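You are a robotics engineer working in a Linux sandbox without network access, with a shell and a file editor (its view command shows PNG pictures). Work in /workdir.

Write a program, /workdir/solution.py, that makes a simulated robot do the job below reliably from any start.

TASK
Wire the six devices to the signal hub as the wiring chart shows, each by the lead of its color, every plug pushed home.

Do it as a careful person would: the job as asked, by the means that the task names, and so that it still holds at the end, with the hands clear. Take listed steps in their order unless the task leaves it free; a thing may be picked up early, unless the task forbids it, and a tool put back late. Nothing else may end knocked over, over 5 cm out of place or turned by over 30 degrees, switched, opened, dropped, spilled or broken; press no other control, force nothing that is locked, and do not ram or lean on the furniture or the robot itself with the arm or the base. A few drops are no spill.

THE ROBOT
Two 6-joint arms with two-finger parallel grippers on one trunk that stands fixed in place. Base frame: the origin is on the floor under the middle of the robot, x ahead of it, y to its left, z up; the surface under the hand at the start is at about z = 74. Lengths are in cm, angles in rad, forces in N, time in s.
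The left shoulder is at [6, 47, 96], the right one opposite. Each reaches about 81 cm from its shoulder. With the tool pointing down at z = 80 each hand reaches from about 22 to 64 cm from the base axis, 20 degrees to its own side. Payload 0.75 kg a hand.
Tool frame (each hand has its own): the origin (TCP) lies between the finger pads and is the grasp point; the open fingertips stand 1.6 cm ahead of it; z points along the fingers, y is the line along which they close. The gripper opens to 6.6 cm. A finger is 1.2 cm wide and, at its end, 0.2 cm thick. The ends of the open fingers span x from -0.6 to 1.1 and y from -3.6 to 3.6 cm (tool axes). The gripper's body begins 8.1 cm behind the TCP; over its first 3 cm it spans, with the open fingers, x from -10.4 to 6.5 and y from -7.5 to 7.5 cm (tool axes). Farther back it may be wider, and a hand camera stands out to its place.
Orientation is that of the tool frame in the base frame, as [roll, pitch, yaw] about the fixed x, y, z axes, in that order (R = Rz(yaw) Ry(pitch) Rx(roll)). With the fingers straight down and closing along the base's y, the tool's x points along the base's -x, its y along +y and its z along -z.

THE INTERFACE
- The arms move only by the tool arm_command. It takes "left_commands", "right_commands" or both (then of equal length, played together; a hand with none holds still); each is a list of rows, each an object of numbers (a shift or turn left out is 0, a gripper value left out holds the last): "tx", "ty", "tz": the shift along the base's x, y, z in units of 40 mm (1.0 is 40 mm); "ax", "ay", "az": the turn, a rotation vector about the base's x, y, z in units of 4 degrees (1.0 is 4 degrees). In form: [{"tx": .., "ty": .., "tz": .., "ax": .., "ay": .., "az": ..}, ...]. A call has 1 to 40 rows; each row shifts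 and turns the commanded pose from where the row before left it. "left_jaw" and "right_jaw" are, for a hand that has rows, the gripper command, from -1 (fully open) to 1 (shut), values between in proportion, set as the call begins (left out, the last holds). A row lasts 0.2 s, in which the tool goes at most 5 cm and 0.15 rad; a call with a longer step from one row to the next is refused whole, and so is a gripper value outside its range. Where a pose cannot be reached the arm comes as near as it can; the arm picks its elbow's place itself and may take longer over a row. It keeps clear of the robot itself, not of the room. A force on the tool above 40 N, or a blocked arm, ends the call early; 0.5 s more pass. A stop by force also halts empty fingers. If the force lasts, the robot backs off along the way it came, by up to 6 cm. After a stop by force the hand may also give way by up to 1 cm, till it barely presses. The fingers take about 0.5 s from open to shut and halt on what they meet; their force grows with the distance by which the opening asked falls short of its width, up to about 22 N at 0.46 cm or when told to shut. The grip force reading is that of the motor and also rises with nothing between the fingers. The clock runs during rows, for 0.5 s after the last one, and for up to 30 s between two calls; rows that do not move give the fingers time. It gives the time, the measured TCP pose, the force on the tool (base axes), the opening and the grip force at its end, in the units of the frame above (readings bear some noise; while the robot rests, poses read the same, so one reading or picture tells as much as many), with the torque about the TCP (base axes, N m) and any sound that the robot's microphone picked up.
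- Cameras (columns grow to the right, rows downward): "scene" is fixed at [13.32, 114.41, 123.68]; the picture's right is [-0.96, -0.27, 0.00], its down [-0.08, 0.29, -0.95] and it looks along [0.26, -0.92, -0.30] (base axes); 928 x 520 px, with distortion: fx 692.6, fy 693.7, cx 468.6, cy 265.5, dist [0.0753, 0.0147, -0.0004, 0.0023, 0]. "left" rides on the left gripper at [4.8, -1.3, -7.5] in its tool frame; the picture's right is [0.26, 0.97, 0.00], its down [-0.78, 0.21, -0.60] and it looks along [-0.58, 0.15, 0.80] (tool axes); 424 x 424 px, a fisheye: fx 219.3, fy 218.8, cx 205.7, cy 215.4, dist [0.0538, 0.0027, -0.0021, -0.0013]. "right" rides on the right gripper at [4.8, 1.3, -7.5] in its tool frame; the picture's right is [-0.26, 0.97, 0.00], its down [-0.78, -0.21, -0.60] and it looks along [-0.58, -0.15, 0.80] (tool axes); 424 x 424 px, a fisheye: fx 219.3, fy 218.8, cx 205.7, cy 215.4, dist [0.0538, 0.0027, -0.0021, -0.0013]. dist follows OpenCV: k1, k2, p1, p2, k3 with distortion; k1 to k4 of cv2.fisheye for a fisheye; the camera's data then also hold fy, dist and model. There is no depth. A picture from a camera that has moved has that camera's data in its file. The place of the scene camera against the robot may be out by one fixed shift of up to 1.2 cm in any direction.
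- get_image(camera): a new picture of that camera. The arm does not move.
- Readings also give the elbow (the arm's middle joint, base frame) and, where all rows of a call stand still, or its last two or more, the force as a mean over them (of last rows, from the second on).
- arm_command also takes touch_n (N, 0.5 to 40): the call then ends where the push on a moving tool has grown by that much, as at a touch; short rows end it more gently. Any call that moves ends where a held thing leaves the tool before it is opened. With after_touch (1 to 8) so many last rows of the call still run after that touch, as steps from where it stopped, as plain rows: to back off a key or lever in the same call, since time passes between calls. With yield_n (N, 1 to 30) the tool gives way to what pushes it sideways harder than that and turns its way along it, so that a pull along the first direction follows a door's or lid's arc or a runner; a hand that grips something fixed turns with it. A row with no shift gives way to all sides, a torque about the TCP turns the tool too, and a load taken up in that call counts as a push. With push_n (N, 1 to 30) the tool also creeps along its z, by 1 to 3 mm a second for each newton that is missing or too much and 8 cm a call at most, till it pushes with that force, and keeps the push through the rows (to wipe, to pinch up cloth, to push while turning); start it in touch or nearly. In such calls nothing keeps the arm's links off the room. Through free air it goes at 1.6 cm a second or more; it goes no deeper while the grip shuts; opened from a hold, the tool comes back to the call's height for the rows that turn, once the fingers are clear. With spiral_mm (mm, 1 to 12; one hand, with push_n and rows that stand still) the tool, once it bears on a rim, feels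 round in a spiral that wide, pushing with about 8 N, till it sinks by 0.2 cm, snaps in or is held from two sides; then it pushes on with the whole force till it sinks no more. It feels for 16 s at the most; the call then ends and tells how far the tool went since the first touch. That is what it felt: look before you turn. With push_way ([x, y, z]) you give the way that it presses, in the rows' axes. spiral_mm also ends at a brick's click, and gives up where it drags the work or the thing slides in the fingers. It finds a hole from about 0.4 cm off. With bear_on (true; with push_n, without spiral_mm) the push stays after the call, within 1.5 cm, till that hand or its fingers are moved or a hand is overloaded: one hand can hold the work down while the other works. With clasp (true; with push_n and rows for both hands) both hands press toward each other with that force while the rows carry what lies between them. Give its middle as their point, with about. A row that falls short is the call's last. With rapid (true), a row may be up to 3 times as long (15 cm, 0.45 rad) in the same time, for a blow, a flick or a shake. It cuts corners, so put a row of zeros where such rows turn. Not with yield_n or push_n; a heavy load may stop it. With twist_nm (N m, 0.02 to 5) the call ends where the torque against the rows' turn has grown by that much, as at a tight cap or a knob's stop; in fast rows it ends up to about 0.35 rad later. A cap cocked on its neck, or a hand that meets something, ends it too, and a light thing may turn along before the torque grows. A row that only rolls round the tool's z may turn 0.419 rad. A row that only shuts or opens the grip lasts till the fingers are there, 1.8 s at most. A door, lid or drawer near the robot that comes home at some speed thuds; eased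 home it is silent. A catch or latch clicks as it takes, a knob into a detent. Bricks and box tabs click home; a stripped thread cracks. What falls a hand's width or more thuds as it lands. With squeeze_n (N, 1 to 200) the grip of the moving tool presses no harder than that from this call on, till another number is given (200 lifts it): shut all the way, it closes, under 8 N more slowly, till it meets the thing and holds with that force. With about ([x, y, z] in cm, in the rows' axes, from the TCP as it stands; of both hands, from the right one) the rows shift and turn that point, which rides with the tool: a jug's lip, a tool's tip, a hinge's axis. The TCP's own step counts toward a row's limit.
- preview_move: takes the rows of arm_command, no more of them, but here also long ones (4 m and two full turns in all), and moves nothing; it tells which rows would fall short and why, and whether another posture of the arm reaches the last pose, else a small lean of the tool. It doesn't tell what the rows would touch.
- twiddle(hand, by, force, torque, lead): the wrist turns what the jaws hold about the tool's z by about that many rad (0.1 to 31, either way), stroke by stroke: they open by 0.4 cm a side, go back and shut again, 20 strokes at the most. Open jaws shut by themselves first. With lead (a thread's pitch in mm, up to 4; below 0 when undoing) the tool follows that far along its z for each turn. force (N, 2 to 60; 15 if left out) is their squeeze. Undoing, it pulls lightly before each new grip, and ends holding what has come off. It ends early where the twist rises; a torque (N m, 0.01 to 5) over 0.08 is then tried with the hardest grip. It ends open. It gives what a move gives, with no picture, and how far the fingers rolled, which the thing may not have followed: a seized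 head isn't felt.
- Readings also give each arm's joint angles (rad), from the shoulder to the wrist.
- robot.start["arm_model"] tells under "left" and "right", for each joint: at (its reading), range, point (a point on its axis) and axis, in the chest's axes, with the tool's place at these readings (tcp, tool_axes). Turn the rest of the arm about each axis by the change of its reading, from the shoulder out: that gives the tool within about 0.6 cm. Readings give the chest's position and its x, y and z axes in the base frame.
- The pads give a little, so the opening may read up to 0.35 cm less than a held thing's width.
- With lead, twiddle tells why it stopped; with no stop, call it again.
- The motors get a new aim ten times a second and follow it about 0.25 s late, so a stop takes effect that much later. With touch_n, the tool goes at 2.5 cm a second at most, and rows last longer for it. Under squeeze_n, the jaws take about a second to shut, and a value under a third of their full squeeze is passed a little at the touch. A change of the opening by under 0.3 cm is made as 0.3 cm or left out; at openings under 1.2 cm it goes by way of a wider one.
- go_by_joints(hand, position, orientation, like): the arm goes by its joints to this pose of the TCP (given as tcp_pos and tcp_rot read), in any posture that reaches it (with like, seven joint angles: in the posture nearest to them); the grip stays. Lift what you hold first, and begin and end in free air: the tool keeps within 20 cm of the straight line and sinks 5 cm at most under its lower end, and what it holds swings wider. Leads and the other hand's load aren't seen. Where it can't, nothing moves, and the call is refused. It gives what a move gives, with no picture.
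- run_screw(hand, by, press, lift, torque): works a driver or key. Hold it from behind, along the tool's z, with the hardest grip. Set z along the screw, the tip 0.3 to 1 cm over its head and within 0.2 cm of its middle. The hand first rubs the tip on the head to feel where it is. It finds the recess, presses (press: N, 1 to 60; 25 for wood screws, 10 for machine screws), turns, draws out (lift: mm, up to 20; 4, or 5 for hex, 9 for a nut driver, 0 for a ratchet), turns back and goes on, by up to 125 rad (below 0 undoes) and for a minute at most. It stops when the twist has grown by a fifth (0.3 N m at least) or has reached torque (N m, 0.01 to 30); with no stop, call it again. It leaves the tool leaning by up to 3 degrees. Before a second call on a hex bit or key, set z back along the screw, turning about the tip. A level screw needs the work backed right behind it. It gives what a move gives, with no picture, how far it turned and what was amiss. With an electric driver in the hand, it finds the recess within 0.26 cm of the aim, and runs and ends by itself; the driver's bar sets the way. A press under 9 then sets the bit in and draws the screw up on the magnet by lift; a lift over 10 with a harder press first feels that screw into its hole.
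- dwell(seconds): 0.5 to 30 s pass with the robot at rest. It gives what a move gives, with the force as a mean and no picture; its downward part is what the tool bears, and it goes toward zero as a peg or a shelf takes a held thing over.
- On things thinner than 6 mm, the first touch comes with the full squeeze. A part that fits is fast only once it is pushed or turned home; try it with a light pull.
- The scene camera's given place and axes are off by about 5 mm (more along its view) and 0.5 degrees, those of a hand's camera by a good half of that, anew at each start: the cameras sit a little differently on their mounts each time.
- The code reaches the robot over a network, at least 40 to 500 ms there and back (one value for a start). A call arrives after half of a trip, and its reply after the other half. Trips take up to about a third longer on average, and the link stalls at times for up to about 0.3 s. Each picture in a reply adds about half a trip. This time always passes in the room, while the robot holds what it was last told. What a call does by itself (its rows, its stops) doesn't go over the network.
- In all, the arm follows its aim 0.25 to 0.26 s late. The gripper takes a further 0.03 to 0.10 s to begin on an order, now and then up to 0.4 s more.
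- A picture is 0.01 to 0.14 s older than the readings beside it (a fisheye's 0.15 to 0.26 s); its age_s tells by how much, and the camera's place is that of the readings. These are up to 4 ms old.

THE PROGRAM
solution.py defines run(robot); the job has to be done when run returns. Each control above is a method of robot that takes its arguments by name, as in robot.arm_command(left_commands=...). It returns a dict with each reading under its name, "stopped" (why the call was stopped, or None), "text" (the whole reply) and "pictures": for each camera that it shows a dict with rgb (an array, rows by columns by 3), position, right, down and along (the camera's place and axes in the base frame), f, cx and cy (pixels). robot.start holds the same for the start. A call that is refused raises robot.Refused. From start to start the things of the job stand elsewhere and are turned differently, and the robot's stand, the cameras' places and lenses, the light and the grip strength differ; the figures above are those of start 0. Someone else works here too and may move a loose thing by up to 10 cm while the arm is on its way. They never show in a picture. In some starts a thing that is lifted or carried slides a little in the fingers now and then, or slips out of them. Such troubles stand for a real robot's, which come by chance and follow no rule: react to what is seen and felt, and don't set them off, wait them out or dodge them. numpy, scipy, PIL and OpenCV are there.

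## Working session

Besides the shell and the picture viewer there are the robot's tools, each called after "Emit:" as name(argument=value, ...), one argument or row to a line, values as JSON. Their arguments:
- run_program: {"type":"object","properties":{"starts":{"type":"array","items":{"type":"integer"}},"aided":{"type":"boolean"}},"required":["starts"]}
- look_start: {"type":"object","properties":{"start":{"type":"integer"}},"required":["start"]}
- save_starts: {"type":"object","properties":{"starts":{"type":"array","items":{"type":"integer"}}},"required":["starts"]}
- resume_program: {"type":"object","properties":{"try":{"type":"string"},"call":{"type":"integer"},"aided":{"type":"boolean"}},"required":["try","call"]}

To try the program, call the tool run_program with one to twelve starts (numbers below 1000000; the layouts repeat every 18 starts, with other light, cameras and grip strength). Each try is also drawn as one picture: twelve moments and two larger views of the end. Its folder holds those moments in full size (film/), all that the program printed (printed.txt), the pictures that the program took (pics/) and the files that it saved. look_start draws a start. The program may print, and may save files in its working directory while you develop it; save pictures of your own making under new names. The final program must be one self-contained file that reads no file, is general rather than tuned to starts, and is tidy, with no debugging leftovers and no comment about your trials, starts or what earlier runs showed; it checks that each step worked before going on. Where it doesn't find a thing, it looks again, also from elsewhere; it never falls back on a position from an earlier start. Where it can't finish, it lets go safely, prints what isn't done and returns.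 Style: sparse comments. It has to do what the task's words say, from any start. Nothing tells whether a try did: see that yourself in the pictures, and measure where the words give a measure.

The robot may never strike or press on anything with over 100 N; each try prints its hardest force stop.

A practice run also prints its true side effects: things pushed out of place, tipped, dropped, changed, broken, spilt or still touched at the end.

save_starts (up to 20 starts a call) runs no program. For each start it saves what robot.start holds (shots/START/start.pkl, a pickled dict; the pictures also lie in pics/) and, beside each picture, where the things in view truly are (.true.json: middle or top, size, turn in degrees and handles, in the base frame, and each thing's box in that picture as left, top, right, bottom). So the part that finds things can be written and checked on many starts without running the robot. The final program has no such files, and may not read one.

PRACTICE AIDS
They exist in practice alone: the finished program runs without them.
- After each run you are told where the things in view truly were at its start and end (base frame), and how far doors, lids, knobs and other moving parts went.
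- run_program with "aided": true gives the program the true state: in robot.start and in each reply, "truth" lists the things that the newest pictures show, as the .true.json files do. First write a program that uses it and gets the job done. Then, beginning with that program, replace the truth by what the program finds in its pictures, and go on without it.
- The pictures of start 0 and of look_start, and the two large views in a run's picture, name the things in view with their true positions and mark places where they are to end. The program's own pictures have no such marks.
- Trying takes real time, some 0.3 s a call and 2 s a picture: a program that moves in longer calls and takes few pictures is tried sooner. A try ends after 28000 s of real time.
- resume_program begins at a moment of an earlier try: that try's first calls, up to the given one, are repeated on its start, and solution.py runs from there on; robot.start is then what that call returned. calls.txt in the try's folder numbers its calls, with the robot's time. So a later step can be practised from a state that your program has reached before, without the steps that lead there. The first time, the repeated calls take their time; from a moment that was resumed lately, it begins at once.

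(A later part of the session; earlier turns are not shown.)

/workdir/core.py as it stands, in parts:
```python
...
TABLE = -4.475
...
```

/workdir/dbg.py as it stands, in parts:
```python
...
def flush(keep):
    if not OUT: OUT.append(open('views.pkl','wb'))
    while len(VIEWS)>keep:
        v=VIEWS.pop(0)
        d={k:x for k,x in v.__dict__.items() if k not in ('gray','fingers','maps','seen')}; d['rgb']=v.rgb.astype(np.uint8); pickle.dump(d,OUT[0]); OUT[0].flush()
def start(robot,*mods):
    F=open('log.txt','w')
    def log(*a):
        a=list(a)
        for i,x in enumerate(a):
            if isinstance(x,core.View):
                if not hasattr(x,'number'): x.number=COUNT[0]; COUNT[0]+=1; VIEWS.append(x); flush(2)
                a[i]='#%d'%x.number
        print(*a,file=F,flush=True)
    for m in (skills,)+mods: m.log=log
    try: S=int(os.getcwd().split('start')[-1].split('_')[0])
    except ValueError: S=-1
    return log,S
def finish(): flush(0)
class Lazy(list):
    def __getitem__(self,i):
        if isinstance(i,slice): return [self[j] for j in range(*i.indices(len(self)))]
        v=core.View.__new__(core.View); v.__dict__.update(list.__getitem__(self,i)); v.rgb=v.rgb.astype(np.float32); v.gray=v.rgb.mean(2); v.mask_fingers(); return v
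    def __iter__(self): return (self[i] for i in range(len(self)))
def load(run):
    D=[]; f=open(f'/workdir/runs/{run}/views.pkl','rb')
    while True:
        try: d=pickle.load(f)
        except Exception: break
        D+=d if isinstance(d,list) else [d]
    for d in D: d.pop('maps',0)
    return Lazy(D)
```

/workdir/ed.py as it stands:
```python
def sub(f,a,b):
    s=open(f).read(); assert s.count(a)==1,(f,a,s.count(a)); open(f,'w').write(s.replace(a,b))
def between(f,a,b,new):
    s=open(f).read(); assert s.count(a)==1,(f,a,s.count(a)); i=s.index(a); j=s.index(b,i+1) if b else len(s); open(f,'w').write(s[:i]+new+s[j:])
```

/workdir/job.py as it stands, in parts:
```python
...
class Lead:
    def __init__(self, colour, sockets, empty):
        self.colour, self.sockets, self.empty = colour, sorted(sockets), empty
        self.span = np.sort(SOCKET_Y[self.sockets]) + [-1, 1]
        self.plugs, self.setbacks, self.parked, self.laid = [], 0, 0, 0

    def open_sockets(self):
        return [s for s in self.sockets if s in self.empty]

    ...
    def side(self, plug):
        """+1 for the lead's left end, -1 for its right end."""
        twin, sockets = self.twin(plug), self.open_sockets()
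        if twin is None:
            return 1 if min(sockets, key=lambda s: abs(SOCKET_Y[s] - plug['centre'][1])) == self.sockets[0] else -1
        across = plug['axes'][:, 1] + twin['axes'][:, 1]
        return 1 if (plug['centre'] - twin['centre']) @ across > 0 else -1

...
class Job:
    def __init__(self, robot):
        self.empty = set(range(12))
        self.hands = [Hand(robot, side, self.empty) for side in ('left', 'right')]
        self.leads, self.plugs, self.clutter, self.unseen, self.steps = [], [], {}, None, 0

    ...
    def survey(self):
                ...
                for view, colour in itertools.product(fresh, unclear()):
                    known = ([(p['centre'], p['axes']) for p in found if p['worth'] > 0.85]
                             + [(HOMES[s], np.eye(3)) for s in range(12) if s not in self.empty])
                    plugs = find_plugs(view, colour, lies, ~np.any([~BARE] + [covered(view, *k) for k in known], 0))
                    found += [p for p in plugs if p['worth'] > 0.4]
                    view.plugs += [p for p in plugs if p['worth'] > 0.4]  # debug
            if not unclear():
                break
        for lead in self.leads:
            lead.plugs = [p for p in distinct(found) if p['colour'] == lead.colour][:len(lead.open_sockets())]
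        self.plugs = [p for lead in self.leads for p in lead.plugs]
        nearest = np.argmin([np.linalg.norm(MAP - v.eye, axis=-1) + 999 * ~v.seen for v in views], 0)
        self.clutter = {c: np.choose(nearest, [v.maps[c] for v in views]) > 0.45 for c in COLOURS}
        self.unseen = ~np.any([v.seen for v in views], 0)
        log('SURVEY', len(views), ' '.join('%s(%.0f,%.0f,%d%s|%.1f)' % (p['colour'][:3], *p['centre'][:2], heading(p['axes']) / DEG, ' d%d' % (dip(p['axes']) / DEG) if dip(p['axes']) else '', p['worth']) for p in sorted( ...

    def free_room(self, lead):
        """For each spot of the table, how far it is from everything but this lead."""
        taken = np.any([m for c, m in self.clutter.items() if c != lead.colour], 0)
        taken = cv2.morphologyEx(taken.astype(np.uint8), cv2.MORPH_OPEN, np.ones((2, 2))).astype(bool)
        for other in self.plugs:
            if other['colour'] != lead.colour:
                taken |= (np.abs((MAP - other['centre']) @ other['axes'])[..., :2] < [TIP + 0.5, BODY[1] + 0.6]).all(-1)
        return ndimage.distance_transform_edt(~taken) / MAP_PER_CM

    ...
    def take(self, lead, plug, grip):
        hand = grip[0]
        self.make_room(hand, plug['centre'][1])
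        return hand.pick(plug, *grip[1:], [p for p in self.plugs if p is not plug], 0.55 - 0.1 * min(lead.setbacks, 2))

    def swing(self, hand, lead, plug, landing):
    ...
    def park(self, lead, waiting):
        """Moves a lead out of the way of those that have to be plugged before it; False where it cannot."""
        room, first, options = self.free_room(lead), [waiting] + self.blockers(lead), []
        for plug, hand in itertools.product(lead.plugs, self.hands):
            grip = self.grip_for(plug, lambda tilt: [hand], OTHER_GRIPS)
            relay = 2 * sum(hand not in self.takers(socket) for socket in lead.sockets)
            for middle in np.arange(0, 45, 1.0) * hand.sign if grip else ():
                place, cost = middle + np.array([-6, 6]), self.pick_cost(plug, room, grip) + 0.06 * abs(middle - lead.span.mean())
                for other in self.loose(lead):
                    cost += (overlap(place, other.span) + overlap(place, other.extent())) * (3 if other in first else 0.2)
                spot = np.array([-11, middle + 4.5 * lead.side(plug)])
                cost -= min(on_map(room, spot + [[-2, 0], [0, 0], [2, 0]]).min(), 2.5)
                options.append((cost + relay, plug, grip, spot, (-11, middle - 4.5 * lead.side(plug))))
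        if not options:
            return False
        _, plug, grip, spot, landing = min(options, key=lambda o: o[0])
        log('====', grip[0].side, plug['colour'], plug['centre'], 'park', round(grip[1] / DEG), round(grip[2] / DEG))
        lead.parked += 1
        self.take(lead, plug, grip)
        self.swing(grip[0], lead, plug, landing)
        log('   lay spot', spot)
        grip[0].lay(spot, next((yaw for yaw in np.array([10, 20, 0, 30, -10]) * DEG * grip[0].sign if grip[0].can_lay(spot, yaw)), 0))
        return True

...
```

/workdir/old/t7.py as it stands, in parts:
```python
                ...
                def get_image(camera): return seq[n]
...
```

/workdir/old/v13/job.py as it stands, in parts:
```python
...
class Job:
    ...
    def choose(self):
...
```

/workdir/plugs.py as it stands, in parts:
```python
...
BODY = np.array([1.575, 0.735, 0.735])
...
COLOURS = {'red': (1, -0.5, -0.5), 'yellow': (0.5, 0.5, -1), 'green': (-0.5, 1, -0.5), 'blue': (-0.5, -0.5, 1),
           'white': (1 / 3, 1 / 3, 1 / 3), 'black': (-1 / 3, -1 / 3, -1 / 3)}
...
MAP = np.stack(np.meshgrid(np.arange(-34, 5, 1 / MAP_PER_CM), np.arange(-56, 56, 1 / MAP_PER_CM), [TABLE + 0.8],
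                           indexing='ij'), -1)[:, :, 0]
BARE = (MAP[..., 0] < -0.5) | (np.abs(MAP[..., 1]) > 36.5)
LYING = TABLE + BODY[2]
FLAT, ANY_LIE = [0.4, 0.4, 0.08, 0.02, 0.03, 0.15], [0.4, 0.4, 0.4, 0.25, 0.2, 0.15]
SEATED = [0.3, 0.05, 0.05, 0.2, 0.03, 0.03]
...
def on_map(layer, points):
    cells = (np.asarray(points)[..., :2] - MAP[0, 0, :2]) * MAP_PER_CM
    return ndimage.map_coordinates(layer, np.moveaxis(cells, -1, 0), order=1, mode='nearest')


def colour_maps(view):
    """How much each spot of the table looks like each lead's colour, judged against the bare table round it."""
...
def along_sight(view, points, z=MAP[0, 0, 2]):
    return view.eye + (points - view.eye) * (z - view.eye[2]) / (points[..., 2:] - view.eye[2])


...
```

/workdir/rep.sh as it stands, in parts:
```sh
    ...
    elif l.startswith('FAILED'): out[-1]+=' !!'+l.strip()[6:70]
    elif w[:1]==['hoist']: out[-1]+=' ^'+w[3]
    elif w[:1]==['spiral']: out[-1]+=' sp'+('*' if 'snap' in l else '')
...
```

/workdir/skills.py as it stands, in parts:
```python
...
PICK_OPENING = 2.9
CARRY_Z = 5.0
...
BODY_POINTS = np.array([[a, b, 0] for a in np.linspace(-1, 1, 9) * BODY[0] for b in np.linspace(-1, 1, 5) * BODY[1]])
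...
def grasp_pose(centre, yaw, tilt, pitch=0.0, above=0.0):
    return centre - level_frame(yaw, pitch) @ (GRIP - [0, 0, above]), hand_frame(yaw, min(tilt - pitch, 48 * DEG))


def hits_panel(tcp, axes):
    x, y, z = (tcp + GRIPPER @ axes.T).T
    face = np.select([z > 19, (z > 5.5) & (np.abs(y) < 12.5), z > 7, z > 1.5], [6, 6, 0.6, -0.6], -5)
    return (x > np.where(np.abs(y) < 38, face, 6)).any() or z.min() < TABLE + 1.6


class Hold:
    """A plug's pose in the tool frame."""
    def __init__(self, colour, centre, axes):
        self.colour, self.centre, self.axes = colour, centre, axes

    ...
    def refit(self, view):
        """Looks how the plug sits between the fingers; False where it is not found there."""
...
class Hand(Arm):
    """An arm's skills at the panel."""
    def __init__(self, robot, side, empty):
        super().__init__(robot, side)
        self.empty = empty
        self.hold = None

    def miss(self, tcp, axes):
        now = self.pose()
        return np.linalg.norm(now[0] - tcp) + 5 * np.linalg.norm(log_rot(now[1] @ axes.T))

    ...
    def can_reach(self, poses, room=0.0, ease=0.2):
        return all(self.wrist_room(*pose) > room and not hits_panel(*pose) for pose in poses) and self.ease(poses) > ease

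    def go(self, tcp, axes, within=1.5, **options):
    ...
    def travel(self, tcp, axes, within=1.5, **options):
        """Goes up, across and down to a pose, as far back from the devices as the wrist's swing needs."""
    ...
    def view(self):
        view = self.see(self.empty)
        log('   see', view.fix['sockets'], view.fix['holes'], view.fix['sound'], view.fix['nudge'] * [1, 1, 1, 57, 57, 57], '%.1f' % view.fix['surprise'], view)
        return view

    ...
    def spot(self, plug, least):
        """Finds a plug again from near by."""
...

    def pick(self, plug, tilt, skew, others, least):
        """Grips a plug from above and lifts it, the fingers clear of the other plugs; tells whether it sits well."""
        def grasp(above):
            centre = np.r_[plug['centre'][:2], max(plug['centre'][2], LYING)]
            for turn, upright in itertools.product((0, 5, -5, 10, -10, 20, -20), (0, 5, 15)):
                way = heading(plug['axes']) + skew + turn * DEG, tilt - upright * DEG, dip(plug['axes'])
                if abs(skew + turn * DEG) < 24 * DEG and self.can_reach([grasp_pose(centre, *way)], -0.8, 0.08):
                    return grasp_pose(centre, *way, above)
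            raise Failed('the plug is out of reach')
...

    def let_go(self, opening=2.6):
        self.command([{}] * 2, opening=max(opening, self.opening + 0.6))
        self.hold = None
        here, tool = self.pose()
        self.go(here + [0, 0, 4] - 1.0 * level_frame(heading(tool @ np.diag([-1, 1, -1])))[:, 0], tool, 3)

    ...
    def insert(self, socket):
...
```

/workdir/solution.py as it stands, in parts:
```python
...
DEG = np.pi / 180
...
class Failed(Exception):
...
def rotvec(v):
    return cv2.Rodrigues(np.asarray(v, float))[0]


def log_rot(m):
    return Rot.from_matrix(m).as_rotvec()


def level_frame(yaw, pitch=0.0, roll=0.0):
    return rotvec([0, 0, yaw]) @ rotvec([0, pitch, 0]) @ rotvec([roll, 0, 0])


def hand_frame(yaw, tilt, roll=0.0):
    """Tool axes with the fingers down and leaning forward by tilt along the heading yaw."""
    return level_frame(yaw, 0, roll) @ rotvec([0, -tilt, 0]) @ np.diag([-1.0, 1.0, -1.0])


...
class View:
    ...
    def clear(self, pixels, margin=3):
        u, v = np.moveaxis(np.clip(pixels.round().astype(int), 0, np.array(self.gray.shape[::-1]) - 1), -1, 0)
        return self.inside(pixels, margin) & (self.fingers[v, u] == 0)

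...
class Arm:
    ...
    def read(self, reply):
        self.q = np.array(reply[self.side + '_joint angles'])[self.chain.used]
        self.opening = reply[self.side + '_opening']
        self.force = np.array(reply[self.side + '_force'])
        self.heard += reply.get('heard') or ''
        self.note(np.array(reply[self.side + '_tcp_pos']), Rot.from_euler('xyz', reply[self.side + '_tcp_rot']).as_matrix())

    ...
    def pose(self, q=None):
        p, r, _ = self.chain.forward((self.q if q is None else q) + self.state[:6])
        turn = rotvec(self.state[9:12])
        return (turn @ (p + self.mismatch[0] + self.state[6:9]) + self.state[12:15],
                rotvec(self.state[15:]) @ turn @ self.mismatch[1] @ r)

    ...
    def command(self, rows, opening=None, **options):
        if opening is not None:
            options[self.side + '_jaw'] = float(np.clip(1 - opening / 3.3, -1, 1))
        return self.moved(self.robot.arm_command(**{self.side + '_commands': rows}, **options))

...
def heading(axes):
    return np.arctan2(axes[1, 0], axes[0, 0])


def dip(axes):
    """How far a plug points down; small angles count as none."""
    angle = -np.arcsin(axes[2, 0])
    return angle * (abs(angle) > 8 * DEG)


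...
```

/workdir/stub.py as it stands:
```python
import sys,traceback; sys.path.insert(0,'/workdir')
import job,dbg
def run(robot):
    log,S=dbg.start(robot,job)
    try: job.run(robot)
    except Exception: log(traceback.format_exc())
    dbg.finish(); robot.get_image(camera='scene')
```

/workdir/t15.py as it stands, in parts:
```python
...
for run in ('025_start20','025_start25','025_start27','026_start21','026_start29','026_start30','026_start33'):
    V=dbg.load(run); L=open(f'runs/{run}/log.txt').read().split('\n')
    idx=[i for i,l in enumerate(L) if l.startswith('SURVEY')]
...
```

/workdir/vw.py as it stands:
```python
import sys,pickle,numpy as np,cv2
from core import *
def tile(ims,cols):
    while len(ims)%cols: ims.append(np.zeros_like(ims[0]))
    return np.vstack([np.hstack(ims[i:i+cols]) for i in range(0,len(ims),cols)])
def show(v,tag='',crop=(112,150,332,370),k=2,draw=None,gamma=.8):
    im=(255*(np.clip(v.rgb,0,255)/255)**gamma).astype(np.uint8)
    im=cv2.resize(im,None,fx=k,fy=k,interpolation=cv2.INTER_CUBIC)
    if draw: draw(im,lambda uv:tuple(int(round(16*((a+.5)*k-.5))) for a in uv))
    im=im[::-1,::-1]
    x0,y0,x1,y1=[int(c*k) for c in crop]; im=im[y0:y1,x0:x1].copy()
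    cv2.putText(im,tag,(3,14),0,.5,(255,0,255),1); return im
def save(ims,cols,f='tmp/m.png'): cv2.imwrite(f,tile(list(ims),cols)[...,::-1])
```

```bash
cd /workdir && mkdir -p old/v17 && cp core.py plugs.py chart.py skills.py job.py old/v17/ && python3 - <<'P'
from ed import *
sub('plugs.py',"LYING = TABLE + BODY[2]\n","""# The cords of a plugged lead hang in the air, sinking from the sockets to the table.
SAG = np.dstack([MAP[..., :2], np.interp(MAP[..., 0], [-18, -5.5], [TABLE + 0.3, 0])])
LYING = TABLE + BODY[2]
""")
sub('job.py',"""        self.clutter = {c: np.choose(nearest, [v.maps[c] for v in views]) > 0.45 for c in COLOURS}
""","""        for lead in self.leads:
            maps = [on_map(v.maps[lead.colour], along_sight(v, MAP if lead.open_sockets() else SAG)) for v in views]
            solid = cv2.morphologyEx(np.choose(nearest, maps), cv2.MORPH_OPEN, np.ones((2, 2)))
            lead.covers = solid > 0.4
""")
sub('job.py',"""        taken = np.any([m for c, m in self.clutter.items() if c != lead.colour], 0)
        taken = cv2.morphologyEx(taken.astype(np.uint8), cv2.MORPH_OPEN, np.ones((2, 2))).astype(bool)
""","""        taken = np.any([other.covers for other in self.leads if other is not lead], 0)
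""")
sub('job.py',"self.leads, self.plugs, self.clutter, self.unseen, self.steps = [], [], {}, None, 0","self.leads, self.plugs, self.unseen, self.steps = [], [], None, 0")
sub('job.py',"self.plugs, self.setbacks, self.parked, self.laid = [], 0, 0, 0","self.plugs, self.covers, self.setbacks, self.parked, self.laid = [], None, 0, 0, 0")
P
grep -n clutter *.py | grep -v old; cat top.py
```

```text
solution.py:1262:        self.leads, self.plugs, self.clutter, self.unseen, self.steps = [], [], {}, None, 0
solution.py:1312:        self.clutter = {c: np.choose(nearest, [v.maps[c] for v in views]) > 0.45 for c in COLOURS}
solution.py:1317:        taken = np.any([m for c, m in self.clutter.items() if c != lead.colour], 0)
import sys,dbg,cv2,numpy as np
from skills import *
from vw import *
def topmap(vs,k=5.4,x=(-30,3),y=(-54,54),h=.5):
    X,Y=np.meshgrid(np.arange(x[1],x[0],-1/k),np.arange(y[1],y[0],-1/k),indexing='ij'); G=np.stack([X,Y,X*0+TABLE+h],-1)
    im=np.zeros(X.shape+(3,),np.float32); best=np.full(X.shape,1e9)
    for v in vs:
        uv=v.project(G); d=np.where(v.clear(uv),np.linalg.norm(G-v.eye,axis=-1),1e9); m=d<best
        im[m]=v.sample(uv,v.rgb)[m]; best=np.minimum(best,d)
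    im=(255*(np.clip(im,0,255)/255)**.8).astype(np.uint8)
    tr=lambda p:(int((y[1]-p[1])*k),int((x[1]-p[0])*k))
    for v in vs:
        for p in getattr(v,'plugs',[]): cv2.line(im,tr(p['centre']),tr(p['centre']+2.5*p['axes'][:,0]),(255,0,255),1)
    return im
if __name__=='__main__':
    ims=[]
    for part in sys.argv[1].split(';'):
        run,_,sel=part.partition(':'); V=dbg.load(run); G=[]
        for i,d in enumerate(list.__iter__(V)):
            if d.get('survey',0)==1: G.append([])
            if d.get('survey',0): G[-1].append(i)
        for n,g in enumerate(G):
            if sel and not any(int(p.split('..')[0])%len(G)<=n<=int(p.split('..')[-1])%len(G) for p in sel.split(',')): continue
            im=topmap([V[i] for i in g]); cv2.putText(im,f'{run} s{n} #{g[0]}',(3,im.shape[0]-6),0,.5,(255,0,255),1); ims.append(im)
    save(ims,3)
```

```bash
cd /workdir && python3 - <<'P'
from ed import *
between('skills.py',"    def pick(self, plug, tilt, skew, others, least):","    def let_go(self",'''    def pick(self, plug, tilt, skew, others, cords, least):
        """Grips a plug from above and lifts it, clear of other plugs and hanging cords; tells whether it sits well."""
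        def grasp(above):
            centre = np.r_[plug['centre'][:2], max(plug['centre'][2], LYING)]
            for turn, upright in itertools.product((0, 5, -5, 10, -10, 20, -20), (0, 5, 15)):
                way = heading(plug['axes']) + skew + turn * DEG, tilt - upright * DEG, dip(plug['axes'])
                if abs(skew + turn * DEG) < 24 * DEG and self.can_reach([grasp_pose(centre, *way)], -0.8, 0.08):
                    tcp, axes = grasp_pose(centre, *way, above)
                    return tcp + aside, axes
            raise Failed('the plug is out of reach')

        aside = np.zeros(3)
        self.travel(*grasp(6), opening=PICK_OPENING + 1.5 * abs(skew))
        plug = self.spot(plug, least)
        flat = level_frame(heading(plug['axes']))
        cords = (cords - plug['centre']) @ flat
        cords = cords[(np.abs(cords[:, 0] - 0.5) < 2.5) & (np.abs(cords[:, 1]) < 2.5), 1]
        left, right = finger_room(plug, others, 0.5 if len(cords) else 0.7)
        aside, width = flat[:, 1] * (left - right) / 2, left + right + 1.5 * abs(skew)
        if len(cords):
            self.command([{}] * 2, opening=0.3)
        self.travel(*grasp(2.5), opening=0.3 if len(cords) else width)
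        plug = self.spot(plug, least)
        if self.miss(*grasp(0)) > 6:
            raise Failed('the plug lies otherwise than it seemed')
        if len(cords):
            log('   comb', len(cords), np.percentile(cords, [0, 50, 100]))
            self.comb(*grasp(1.25), flat @ [2.5, 0.8 * np.sign(cords.mean()), 0], width)
        self.go(*grasp(0), 0.3, speed=1)
        self.command([{}] * 3, opening=0)
        here, tool = self.pose()
        log('   shut', self.opening, here - grasp(0)[0], left, right)
        if not 1.1 < self.opening < 2.1:
            raise Failed('the grip missed')
        square = level_frame(heading(tool @ np.diag([-1, 1, -1])), dip(plug['axes']))
        pitch = log_rot(hand_frame(0, 0) @ tool.T @ square)[1]
        self.hold = Hold(plug['colour'], tool.T @ (plug['centre'] - here) * [1, 0, 1], hand_frame(0, 0).T @ rotvec([0, pitch, 0]))
        if len(cords):
            here = here + flat @ [-2, 0, 0.8]
            self.go(here, tool, 3, speed=1.5)
        self.go([min(here[0], -5), here[1], CARRY_Z], tool, 3)
        return self.hold.refit(self.view())

    def comb(self, tcp, axes, stroke, width):
        """Comes in from behind with shut fingers and opens them, so that cords are pushed aside and not taken along."""
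        self.go(tcp - stroke, axes, 0.6, speed=1.5)
        self.go(tcp, axes, 0.4, speed=1.5)
        self.command([{}] * 3, opening=width)

''')
sub('skills.py',"def hits_panel(",'''def finger_room(plug, others, most):
    """How far to the left and to the right of a plug's middle the fingers may come down between the other plugs."""
    around = np.vstack([[[0, 9, 0], [0, -9, 0]]] + [(p['centre'] + BODY_POINTS @ p['axes'].T - plug['centre'])
                                                    @ level_frame(heading(plug['axes'])) for p in others])
    around = around[np.abs(around[:, 0]) < 1.3, 1]
    half = BODY[1] + 0.25 * abs(np.sin(2 * plug['roll']))
    return [half + np.clip((np.abs(around[around * s > 0]).min() - half) / 2 - 0.15, 0.15, most) for s in (1, -1)]


def hits_panel(''')
sub('job.py',"""        return hand.pick(plug, *grip[1:], [p for p in self.plugs if p is not plug], 0.55 - 0.1 * min(lead.setbacks, 2))
""","""        cords = np.vstack([np.zeros((0, 3))] + [SAG[other.covers] for other in self.leads if not other.open_sockets()])
        others = [p for p in self.plugs if p is not plug]
        return hand.pick(plug, *grip[1:], others, cords, 0.55 - 0.1 * min(lead.setbacks, 2))
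""")
sub('job.py',"""                spot = np.array([-11, middle + 4.5 * lead.side(plug)])
                cost -= min(on_map(room, spot + [[-2, 0], [0, 0], [2, 0]]).min(), 2.5)
                options.append((cost + relay, plug, grip, spot, (-11, middle - 4.5 * lead.side(plug))))
""","""                ends = np.array([[-11, middle + s * 4.5 * lead.side(plug)] for s in (1, -1)])
                cost -= np.minimum(on_map(room, ends[:, None] + [[-2, 0], [0, 0], [2, 0]]).min(1), 2.5).sum()
                options.append((cost + relay, plug, grip, *ends))
""")
sub('rep.sh',"    elif w[:1]==['hoist']","    elif w[:1]==['comb']: out[-1]+=' comb'\n    elif w[:1]==['hoist']")
s=open('stub.py').read()
open('stub.py','w').write('''import sys,traceback; sys.path.insert(0,'/workdir')
import job,dbg
def run(robot):
    log,S=dbg.start(robot,job)
    try: job.run(robot)
    except Exception: log(traceback.format_exc())
    dbg.finish(); robot.get_image(camera='scene')
''')
sub('dbg.py',"def finish(): flush(0)","""JOBS=[]
def finish():
    flush(0)
    for j in JOBS[-1:]: pickle.dump([{k:x for k,x in h.__dict__.items() if k!='robot'} for h in j.hands],open('hands.pkl','wb'))
def restore(robot,run,empty=()):
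    import job
    j=job.Job.__new__(job.Job); init=skills.Hand.__init__; skills.Hand.__init__=lambda s,*a:None; j.__init__(robot); skills.Hand.__init__=init
    j.empty.clear(); j.empty.update(empty)
    for h,d in zip(j.hands,pickle.load(open(f'/workdir/runs/{run}/hands.pkl','rb'))):
        h.__dict__.update(d); h.robot=robot; h.empty=j.empty; h.hold=None; h.lead=np.zeros(6); h.read(robot.start)
    W={'yellow': (0, 3),'black': (1, 5),'red': (2, 4),'white': (9, 6),'blue': (10, 8),'green': (11, 7)}
    j.leads=[job.Lead(c,s,j.empty) for c,s in W.items()]
    return j""")
sub('dbg.py',"    try: S=int","""    for m in mods:
        if hasattr(m,'Job') and not hasattr(m.Job,'begin0'):
            m.Job.begin0=m.Job.begin; m.Job.begin=lambda s:(JOBS.append(s),s.begin0())[1]
    try: S=int""")
P
cp stub.py solution.py; python3 -c "import job,dbg"
```

```text
(no output)
```

Emit:
run_program(
  starts=[44,46,48,49],
)

```text
start 44: the program ran to its end; ended at 1268 s after 771 calls; force stops 0; side effects: none; picture: runs/028_start44/film.png
truly, at the start (base frame, cm): yellow lead middle [32.5, -17.4, 74.4]; yellow plug middle [46.4, -14.6, 74.8], turned -95.0 degrees; yellow plug middle [42.4, -22.4, 74.7], turned -89.0 degrees; black lead middle [31.5, -23.1, 74.3]; black plug middle [43.5, -18.9, 74.7], turned -91.0 degrees; black plug middle [43.6, -26.9, 74.7], turned -89.0 degrees; red lead middle [32.2, 14.1, 74.3]; red plug middle [43.8, 19.2, 74.7], turned -85.0 degrees; red plug middle [44.5, 11.3, 74.7], turned -85.0 degrees; white lead middle [35.3, -13.6, 74.5]; white plug middle [39.1, -3.6, 74.7], turned -56.0 degrees; white plug middle [49.3, -8.0, 74.7], turned -56.0 degrees; blue lead middle [32.5, 34.0, 74.3]; blue plug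 middle [44.7, 30.6, 74.7], turned -124.0 degrees; blue plug middle [40.3, 24.0, 74.7], turned -124.0 degrees; green lead middle [31.7, -42.4, 74.3]
truly, at the end (base frame, cm): yellow lead middle [39.9, 16.5, 76.6]; yellow plug middle [50.4, 28.5, 78.5], turned -90.0 degrees; yellow plug middle [50.4, 4.5, 78.5], turned -90.0 degrees; black lead middle [39.8, 9.0, 76.4]; black plug middle [50.4, 20.5, 78.5], turned -90.0 degrees; black plug middle [50.4, -2.3, 78.5], turned -90.0 degrees; red lead middle [38.8, 7.0, 75.9]; red plug middle [50.4, 12.4, 78.5], turned -88.0 degrees; red plug middle [50.4, 1.1, 78.4], turned -90.0 degrees; white lead middle [39.0, -13.1, 75.8]; white plug middle [50.4, -5.7, 78.5], turned -90.0 degrees; white plug middle [50.4, -20.5, 78.5], turned -90.0 degrees; blue lead middle [40.0, -20.9, 76.7]; blue plug middle [50.4, -12.5, 78.5], turned 90.0 degrees; blue plug middle [50.4, -28.5, 78.5], turned 91.0 degrees; green lead middle [40.7, -22.7, 76.4]

start 46: the program ran to its end; ended at 2002 s after 1175 calls; force stops 3, the hardest at 42 N; side effects: none; picture: runs/028_start46/film.png
truly, at the start (base frame, cm): yellow lead middle [27.8, -3.3, 74.3]; yellow plug middle [39.4, 1.7, 74.7], turned -85.0 degrees; yellow plug middle [40.1, -6.3, 74.7], turned -85.0 degrees; black lead middle [32.5, -14.8, 74.3]; black plug middle [44.4, -10.3, 74.7], turned -87.0 degrees; black plug middle [44.7, -18.3, 74.7], turned -88.0 degrees; red lead middle [30.8, 17.6, 74.3]; red plug middle [43.3, 19.5, 74.7], turned -99.0 degrees; red plug middle [42.0, 11.6, 74.7], turned -99.0 degrees; white lead middle [36.8, -5.2, 74.4]; white plug middle [47.6, 1.3, 74.7], turned -77.0 degrees; white plug middle [49.5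, -6.4, 74.7], turned -77.0 degrees; blue lead middle [32.9, 34.3, 74.3]; blue plug middle [45.5, 35.2, 74.7], turned -104.0 degrees; blue plug middle [43.6, 27.4, 74.7], turned -104.0 degrees; green lead middle [33.6, -41.7, 74.3]
truly, at the end (base frame, cm): yellow lead middle [39.9, 16.3, 76.5]; yellow plug middle [50.4, 28.5, 78.5], turned -89.0 degrees; yellow plug middle [50.4, 4.5, 78.5], turned -90.0 degrees; black lead middle [39.8, 9.1, 76.4]; black plug middle [50.4, 20.5, 78.5], turned -90.0 degrees; black plug middle [50.4, -2.3, 78.5], turned -90.0 degrees; red lead middle [38.8, 6.9, 75.9]; red plug middle [50.4, 12.5, 78.5], turned -89.0 degrees; red plug middle [50.4, 1.1, 78.5], turned -90.0 degrees; white lead middle [38.9, -12.1, 76.5]; white plug middle [50.3, -5.6, 78.5], turned -92.0 degrees; white plug middle [50.4, -20.5, 78.5], turned -68.0 degrees; blue lead middle [39.0, -20.7, 76.0]; blue plug middle [50.4, -12.5, 78.5], turned -89.0 degrees; blue plug middle [50.4, -28.5, 78.5], turned -90.0 degrees; green lead middle [43.8, -25.5, 77.2]
Not finished: the plugs could not all be put in and checked
The green lead has 1 of its plugs not put in.

start 48: the program ran to its end; ended at 1090 s after 706 calls; force stops 0; side effects: none; picture: runs/028_start48/film.png
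truly, at the start (base frame, cm): yellow lead middle [27.3, -6.5, 74.3]; yellow plug middle [40.0, -5.9, 74.7], turned -106.0 degrees; yellow plug middle [37.8, -13.6, 74.8], turned -106.0 degrees; black lead middle [33.1, -16.0, 74.3]; black plug middle [44.7, -10.9, 74.7], turned -85.0 degrees; black plug middle [45.5, -18.9, 74.7], turned -85.0 degrees; red lead middle [29.1, 14.0, 74.4]; red plug middle [40.9, 18.1, 74.7], turned -90.0 degrees; red plug middle [41.5, 10.1, 74.7], turned -92.0 degrees; white lead middle [36.4, 4.4, 74.3]; white plug middle [49.1, 5.6, 74.7], turned -104.0 degrees; white plug middle [47.2, -2.2, 74.7], turned -104.0 degrees; blue lead middle [35.3, 22.7, 74.3]; blue plug middle [42.7, 33.1, 74.7], turned -54.0 degrees; blue plug middle [47.4, 26.6, 74.7], turned -54.0 degrees; green lead middle [30.8, -34.0, 74.3]
truly, at the end (base frame, cm): yellow lead middle [40.1, 15.2, 76.5]; yellow plug middle [50.4, 28.5, 78.5], turned -89.0 degrees; yellow plug middle [50.3, 4.5, 78.4], turned -89.0 degrees; black lead middle [40.0, 10.4, 76.2]; black plug middle [50.4, 20.5, 78.4], turned -90.0 degrees; black plug middle [50.4, -2.3, 78.5], turned -90.0 degrees; red lead middle [38.8, 7.2, 76.0]; red plug middle [50.4, 12.5, 78.5], turned -90.0 degrees; red plug middle [50.4, 1.1, 78.5], turned -90.0 degrees; white lead middle [38.9, -13.1, 76.2]; white plug middle [50.4, -5.7, 78.5], turned -90.0 degrees; white plug middle [50.4, -20.5, 78.5], turned -90.0 degrees; blue lead middle [39.1, -20.3, 76.0]; blue plug middle [50.4, -12.5, 78.5], turned -90.0 degrees; blue plug middle [50.4, -28.5, 78.5], turned -90.0 degrees; green lead middle [40.6, -22.8, 76.7]

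start 49: the program ran to its end; ended at 2258 s after 1250 calls; force stops 4, the hardest at 47 N; side effects: none; picture: runs/028_start49/film.png
truly, at the start (base frame, cm): yellow lead middle [28.6, -11.0, 74.5]; yellow plug middle [40.1, -5.4, 74.7], turned -82.0 degrees; yellow plug middle [40.9, -13.4, 74.8], turned -81.0 degrees; black lead middle [34.6, -16.9, 74.4]; black plug middle [47.2, -18.7, 74.7], turned -115.0 degrees; black plug middle [43.7, -25.8, 74.7], turned -117.0 degrees; red lead middle [35.5, 17.0, 74.3]; red plug middle [48.9, 17.8, 74.7], turned -120.0 degrees; red plug middle [44.9, 10.9, 74.7], turned -120.0 degrees; white lead middle [35.9, -7.9, 74.4]; white plug middle [46.5, -1.0, 74.7], turned -77.0 degrees; white plug middle [48.7, -8.7, 74.7], turned -78.0 degrees; blue lead middle [27.8, 24.4, 74.3]; blue plug middle [39.2, 30.1, 74.7], turned -82.0 degrees; blue plug middle [40.3, 22.2, 74.7], turned -82.0 degrees; green lead middle [30.2, -29.0, 74.3]
truly, at the end (base frame, cm): yellow lead middle [40.0, 16.5, 76.1]; yellow plug middle [50.4, 28.5, 78.5], turned -90.0 degrees; yellow plug middle [50.4, 4.5, 78.5], turned -90.0 degrees; black lead middle [39.9, 8.3, 76.4]; black plug middle [50.4, 20.5, 78.5], turned -89.0 degrees; black plug middle [50.4, -2.3, 78.5], turned -90.0 degrees; red lead middle [39.3, 7.1, 76.1]; red plug middle [50.4, 12.5, 78.5], turned -90.0 degrees; red plug middle [50.4, 1.1, 78.5], turned -90.0 degrees; white lead middle [38.9, -12.9, 76.3]; white plug middle [50.4, -20.5, 78.5], turned 89.0 degrees; white plug middle [50.4, -5.7, 78.5], turned 90.0 degrees; blue lead middle [44.4, -26.6, 78.5]; blue plug middle [50.4, -12.5, 78.5], turned -89.0 degrees; blue plug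 middle [50.3, -28.6, 78.5], turned -86.0 degrees; green lead middle [44.0, -24.4, 77.3]
```

```bash
cd /workdir; ./rep.sh 028 | sed -E 's/ (sp|p8|p14)\* ok//g; s/@44//g' | cut -c1-3000
```

```text
--- runs/028_start44
chart 0.23 0.29 0.2; l red(-7,15)>4; l red(-8,23)>2 sp; r yellow(-10,-18)>park ^-11,-34 lay[-11.-43.5]; r black(-9,-23)>park ^-11,-40 lay[-11.-48.5]; r white(-12,-1)>6/9 ^-12,-16; r white(-13,-15)>9; r black(-11,-48)>5@34 ^-12,11 sp; l black(-12,10)>1 comb; l blue(-7,35)>8@34 comb !! the grip missed; l blue(-6,32)>8/-9 lay[-13.,1.] ^-12,-9; r blue(-9,-6)>10 comb !! the grip missed; r yellow(-11,-43)>3@34 lay[-10.,10.] ^-12,28; l yellow(-10,10)>3 comb !! the grip missed; l yellow(-12,13)>0 comb; l yellow(-7,10)>3 comb; l blue(-11,0)>park/-18 comb !!2 the grip missed; l blue(-7,-6)>park comb ^-11,44 lay[-11.34.5]; r green(-10,-30)>7@34/18 ^-12,-20; r green(-12,-19)>11 comb lay[-11.,-28.]; r green(-9,-29)>11; l blue(-12,42)>8 comb lay[-13.,1.] ^-10,-20; r blue(-13,1)>8 comb ^-10,-22; r blue(-12,-21)>10 comb; 5:0.08/0.33 again True; END set()
--- runs/028_start46
chart 0.44 0.54 0.24; r yellow(-12,-2)>park ^-11,-34 lay[-11.-43.5]; r black(-7,-14)>park ^-11,-40 lay[-11.-48.5]; r white(-3,-3)>9; r white(-5,5)>6 sp; l red(-10,16)>4; l red(-8,23)>2; r black(-11,-48)>5@34 ^-12,11; l black(-12,10)>1 comb sp !! the plug could not be lined up lay[-11.,24.]; l black(-11,24)>1; l blue(-7,39)>8@34/18 comb lay[-15.,1.] ^-12,-20; r blue(-12,-4)>10@47 comb; r blue(-14,0)>8/18 comb sp; r yellow(-12,-35)>0@34/-18 comb !! the grip missed; r yellow(-11,-44)>3@10 lay[-16.,1.] ^-10,10; r green(-6,-38)>11@34/18 comb lay[-13.,-27.] ^-14,-17; r green(-13,-18)>7 comb lay[-13.,-5.]; r green(-11,-5)>7 comb lay[-12.,-18.]; r green(-11,-26)>11 comb lay[-13.,-6.] ^-16,4; r green(-11,-6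)>11 comb !! the grip missed; r green(-15,4)>7 comb lay[-13.,-5.] ^-14,-28; r green(-13,-5)>7 comb !! the grip missed; l yellow(-16,0)>3 comb ^-12,28; l yellow(-13,28)>0 comb sp; r green(-10,-5)>7 comb !! the grip missed; r green(-14,-27)>11 comb !! the grip missed; r green(-6,-6)>7 comb !! the grip missed; r green(-3,-7)>7 comb !! stopped in row 4 (right hand): the force on the tool passed its; r green(-3,-7)>7 comb !! stopped in row 3 (right hand): the arm was blocked (hand on som; r green(-13,-32)>11 ^-14,-18 sp !! the plug could not be lined up lay[-11.,-28.]; r green(-11,-30)>7/-9 comb !! stopped in row 3 (right hand): the force on the tool passed its; r green(-13,-31)>7@41 sp sp; 5:0.03/0.36 again True; 8:0.17/1.00 again True; 5:-0.01/0.42 again True; 5:0.02/0.36 again True; END {11}
--- runs/028_start48
chart 0.52 0.58 0.29; r white(-5,2)>park ^-11,-38 lay[-11.-47.5]; l red(-11,14)>4; l red(-11,22)>2; r black(-7,-15)>5 ^-12,11; l black(-13,10)>1 sp; l yellow(-12,-2)>park comb ^-11,14 lay[-11.22.5]; l blue(-5,31)>10 lay[-11.,-2.] ^-10,9; r blue(-11,-1)>10 comb ^-12,-10; r blue(-13,-10)>8/-9 comb; r white(-10,-47)>9/18 comb ^-12,-2 sp !! the plug could not be lined up lay[-11.,-17.]; l yellow(-12,13)>3 comb lay[-9.,12.]; l yellow(-7,12)>3 comb; l yellow(-10,22)>0 comb; r white(-13,-3)>6 comb; r white(-10,-17)>9 comb !! the grip missed; r white(-8,-18)>9 comb !! the grip missed; r white(-7,-21)>9 comb lay[-11.,-17.]; r white(-10,-17)>9 comb; r green(-9,-35)>11/-18 comb; r green(-9,-27)>7 comb; 5:-0.02/0.45 again True; END set()
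--- runs/028_start49
chart 0.56 0.59 0.23; l red(-7,15)>4; l red(-3,22)>2; l blue(-12,26)>park ^-11,46 lay[-11.37.5]; l yellow(-12,-1)>0@41 ^-12,20; l yellow(-13,21)>3/9; r black(-8,-22)>park ^-11,-40 lay[-11.-48.5]; r black(-11,-49)>5@34 ^-16,14; l black(-16,17)>1 comb !! the grip missed; l black(-18,16)>1 comb !! the plug could not be lined up lay[-11.,24.]; l black(-11,24)>1; r white(-9,-19)>6 comb; r white(-2,-20)>9 comb sp !! the plug has slid in the fingers lay[-11.,-14.]; r white(-8,-15)>9 comb !! the grip missed; r green(-11,-19)>7 comb !! the grip missed; r white(-6,-16)>9 comb !! the grip missed; r white(-6,-19)>9 comb !! the grip missed; r white(-5,-20)>9@47 comb sp p8* FIRMSTOP ok; r green(-13,-32)>park@34 comb !!2 the grip missed; r green(-10,-20)>park comb ^-11,-44 lay[-11.-34.5]; l blue(-13,45)>8@34 comb lay[-14.,1.] ^-12,-20; r blue(-12,-5)>10 comb !! the grip missed; r blue(-14,1)>8 comb ^-12,-22; r blue(-13,-22)>10 comb !! the grip missed; r blue(-10,-24)>10 comb !! the grip missed; r blue(-8,-27)>10 comb !! the grip missed; r blue(-8,-31)>10 comb !! the grip missed; r blue(-6,-32)>10 comb sp; r green(-11,-36)>11 !! the plug lies otherwise than it seemed; r green(-12,-36)>11 comb !! the grip missed; r green(-13,-36)>11 comb lay[-12.,-18.] ^-14,-6; r green(-14,-34)>11 comb lay[-12.,-18.] ^-14,-6; r green(-16,-15)>11 comb lay[-12.,-5.] ^-16,2; r green(-12,1)>7@47 comb ^-14,-28; r green(-16,-26)>11@34/-18 lay[-11.,-28.]; r green(-11,-26)>11@34/-18 comb !! the grip missed; r green(-10,-22)>11/18 comb !! the grip missed; 3:0.15/1.00 again True; 5:0.04/0.35 again True; 6:0.22/1.00 again True; r green(-9,-23)>11@34/-18 comb !! the grip missed; r green(-10,-26)>11@41 comb !! the grip missed; r green(-10,-22)>11@34/-18 comb lay[-11.,-28.]; r green(-10,-27)>11 comb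 sp; 5:0.18/0.31 again True; END set()
```

```bash
cd /workdir && grep -h -B6 -A1 'FAILED.* the grip missed' runs/028_start4[48]/log.txt | cut -c1-150 | head -70; grep -h 'comb' runs/028_start4[48]/log.txt | head -40
```

```text
   go left [-9.39 37.02 -1.19] miss 0.42 [ 2.25  0.28 -2.58] [-0.  2.  0.]  snap
   go left [-7.75 34.97 -1.19] miss 0.46 [ 2.21  0.23 -2.49] [-9.  6. 11.]  snap
   go left [-7.75 34.97 -1.19] miss 0.36 [ 2.18  0.23 -2.46] [-5.  4.  8.]  snap
   go left [-7.75 34.97 -2.44] miss 1.38 [ 2.33  0.27 -2.63] [-11.   7.  22.]  snap
   go left [-7.75 34.97 -2.44] miss 1.45 [ 2.34  0.27 -2.62] [-9.  5. 21.]  snap
   shut 0.0 [ 0.4  -1.11  1.04] 1.2400875064427153 1.2400875064427153
FAILED the grip missed
   go left [-7.8  35.14  2.46] miss 1.21 [ 1.84  0.21 -2.12] [ 5. -3. -6.]  snap
--
   comb 62 [-2.45  0.91  1.94]
   go right [-12.3   -4.86  -1.18] miss 0.14 [-0.84  1.17  2.12] [ 1. -0.  3.]  snap
   go right [-9.78 -5.59 -1.18] miss 0.26 [-0.85  1.15  2.08] [-6. -8.  5.]  snap
   go right [-9.78 -5.59 -2.43] miss 1.16 [-0.87  1.14  2.1 ] [-5. -9. 12.]  snap
   go right [-9.78 -5.59 -2.43] miss 1.14 [-0.87  1.14  2.1 ] [-4. -6. 11.]  snap
   shut 0.0 [0.   0.42 0.66] 1.2363663645602245 1.2363663645602245
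FAILED the grip missed
   go right [-10.68  -4.67   2.04] miss 0.35 [-0.83  1.21  2.05] [ 2.  4. -5.]  snap
--
   comb 8 [2.24 2.35 2.46]
   go left [-12.81   9.06  -0.87] miss 0.34 [-0.85  0.81  1.67] [ 1. -1.  3.]  snap
   go left [-10.33   9.92  -0.87] miss 0.21 [-0.84  0.78  1.61] [-6.  8.  3.]  snap
   go left [-10.53   9.92  -2.1 ] miss 0.92 [-0.89  0.76  1.66] [ 1. -3. 10.]  snap
   go left [-10.53   9.92  -2.1 ] miss 0.93 [-0.87  0.77  1.65] [-6.  9. 10.]  snap
   shut 0.0 [ 0.19 -0.05  0.42] 1.244025691342097 1.248913947698945
FAILED the grip missed
   go left [-11.3    9.83   2.08] miss 0.34 [-0.81  0.83  1.59] [ 6. -8. -4.]  snap
--
   go left [-13.58  -1.59  -1.18] miss 0.46 [-0.84  1.24  1.67] [-5. 16.  3.]  snap
   go left [-11.72   0.27  -1.18] miss 0.53 [-0.87  1.17  1.7 ] [  4. -12.  -4.]  snap
   go left [-11.72   0.27  -1.18] miss 0.51 [-0.87  1.17  1.69] [-3.  4.  3.]  snap
   go left [-11.72   0.27  -2.43] miss 1.01 [-0.87  1.16  1.69] [-6.  9.  8.]  snap
   go left [-11.72   0.27  -2.43] miss 0.71 [-0.87  1.17  1.7 ] [-5. 11.  7.]  snap
   shut 0.18 [-0.43 -0.04  0.21] 1.2602190753116858 1.2602190753116858
FAILED2 the grip missed
   go left [-13.12   0.1    1.82] miss 0.53 [-0.85  1.22  1.66] [  6. -16.  -6.]  snap
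--
   comb 9 [-1.58 -1.4  -1.22]
   go right [-12.39 -15.16  -0.69] miss 0.14 [-0.95  0.8   2.04] [-3. -7.  3.]  snap
   go right [-10.49 -16.98  -0.69] miss 0.22 [-0.98  0.77  2.01] [ 4.  7. -6.]  snap
   go right [-10.7  -16.88  -1.92] miss 0.73 [-1.01  0.76  2.05] [-6. -8. 12.]  snap
   go right [-10.7  -16.88  -1.92] miss 0.76 [-1.02  0.76  2.06] [ 0.  1. 13.]  snap
   shut 0.0 [-0.03  0.14  0.26] 1.238488594288519 1.238488594288519
FAILED the grip missed
   go right [-11.94 -16.32   1.87] miss 0.61 [-0.93  0.83  1.96] [ 3.  4. -6.]  snap
--
   comb 4 [-0.94 -0.81 -0.67]
   go right [-10.66 -16.16  -0.96] miss 0.12 [-1.09  0.98  2.27] [-2. -3.  2.]  snap
   go right [ -9.04 -18.23  -0.96] miss 0.18 [-1.14  0.94  2.26] [ 4.  6. -6.]  snap
   go right [ -9.04 -18.23  -2.21] miss 0.76 [-1.15  0.94  2.29] [-9. -7. 12.]  snap
   go right [ -9.04 -18.23  -2.21] miss 0.78 [-1.16  0.94  2.29] [-8. -6. 16.]  snap
   shut 0.0 [0.09 0.21 0.  ] 1.2573902321281083 1.2573902321281083
FAILED the grip missed
   go right [ -9.79 -17.49   1.73] miss 0.37 [-1.08  0.99  2.2 ] [ 6.  6. -6.]  snap
   comb 1 [-1.35 -1.35 -1.35]
   comb 9 [-2.44 -2.28 -2.05]
   comb 62 [-2.45  0.91  1.94]
   comb 8 [2.24 2.35 2.46]
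   comb 26 [-2.49 -2.19  1.46]
   comb 9 [0.35 0.62 1.7 ]
   comb 28 [-2.28  0.07  2.43]
   comb 36 [-2.47 -0.36  2.42]
   comb 22 [-1.3  -0.99 -0.2 ]
   comb 34 [-2.23 -1.78 -1.43]
   comb 70 [-2.46  1.3   2.36]
   comb 3 [-2.48 -2.42 -2.25]
   comb 35 [-2.25 -1.35  2.49]
   comb 22 [-2.02  0.37  2.46]
   comb 12 [-1.28 -1.06 -0.88]
   comb 11 [1.66 2.05 2.38]
   comb 64 [1.12 1.7  2.48]
   comb 21 [2.13 2.31 2.49]
   comb 26 [0.38 0.75 1.01]
   comb 42 [-1.71 -1.24  2.49]
   comb 9 [-1.58 -1.4  -1.22]
   comb 4 [-0.94 -0.81 -0.67]
   comb 18 [-2.47 -2.19 -1.62]
   comb 4 [-1.49 -1.36 -1.23]
   comb 31 [1.51 2.19 2.45]
   comb 85 [-2.01  1.19  2.38]
```

```bash
cd /workdir && cat > t16.py <<'P'
import dbg,re,sys
from job import *
from vw import *
COL={'red':(255,0,0),'yellow':(255,255,0),'green':(0,200,0),'blue':(60,60,255),'white':(255,255,255),'black':(0,0,0)}
ims=[]
for part in sys.argv[1].split(';'):
    run,_,sel=part.partition(':'); V=dbg.load(run); G=[]
    S=[l for l in open(f'runs/{run}/log.txt') if l.startswith('SURVEY')]
    for i,d in enumerate(list.__iter__(V)):
        if d.get('survey',0)==1: G.append([])
        if d.get('survey',0): G[-1].append(i)
    for n in map(int,sel.split(',')):
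        views=[V[i] for i in G[n]]
        for v in views: v.maps,v.seen=colour_maps(v)
        nearest=np.argmin([np.linalg.norm(MAP-v.eye,axis=-1)+999*~v.seen for v in views],0)
        im=np.full(MAP.shape,120,np.uint8)
        for c in COL:
            maps=[on_map(v.maps[c],along_sight(v,MAP if c[:3] in S[n] else SAG)) for v in views]
            im[cv2.morphologyEx(np.choose(nearest,maps),cv2.MORPH_OPEN,np.ones((2,2)))>0.4]=COL[c]
        im=cv2.resize(im[::-1,::-1].copy(),None,fx=1.3,fy=1.3,interpolation=cv2.INTER_NEAREST); cv2.putText(im,f'{run} s{n}',(3,im.shape[0]-6),0,.5,(255,0,255),1); ims.append(im)
save(ims,2)
P
rm -f tmp/m.png; python3 t16.py "028_start44:7,8,10,12;028_start48:5,7,9,12;028_start49:7,10;028_start46:7,10"
```

```text
(no output)
```

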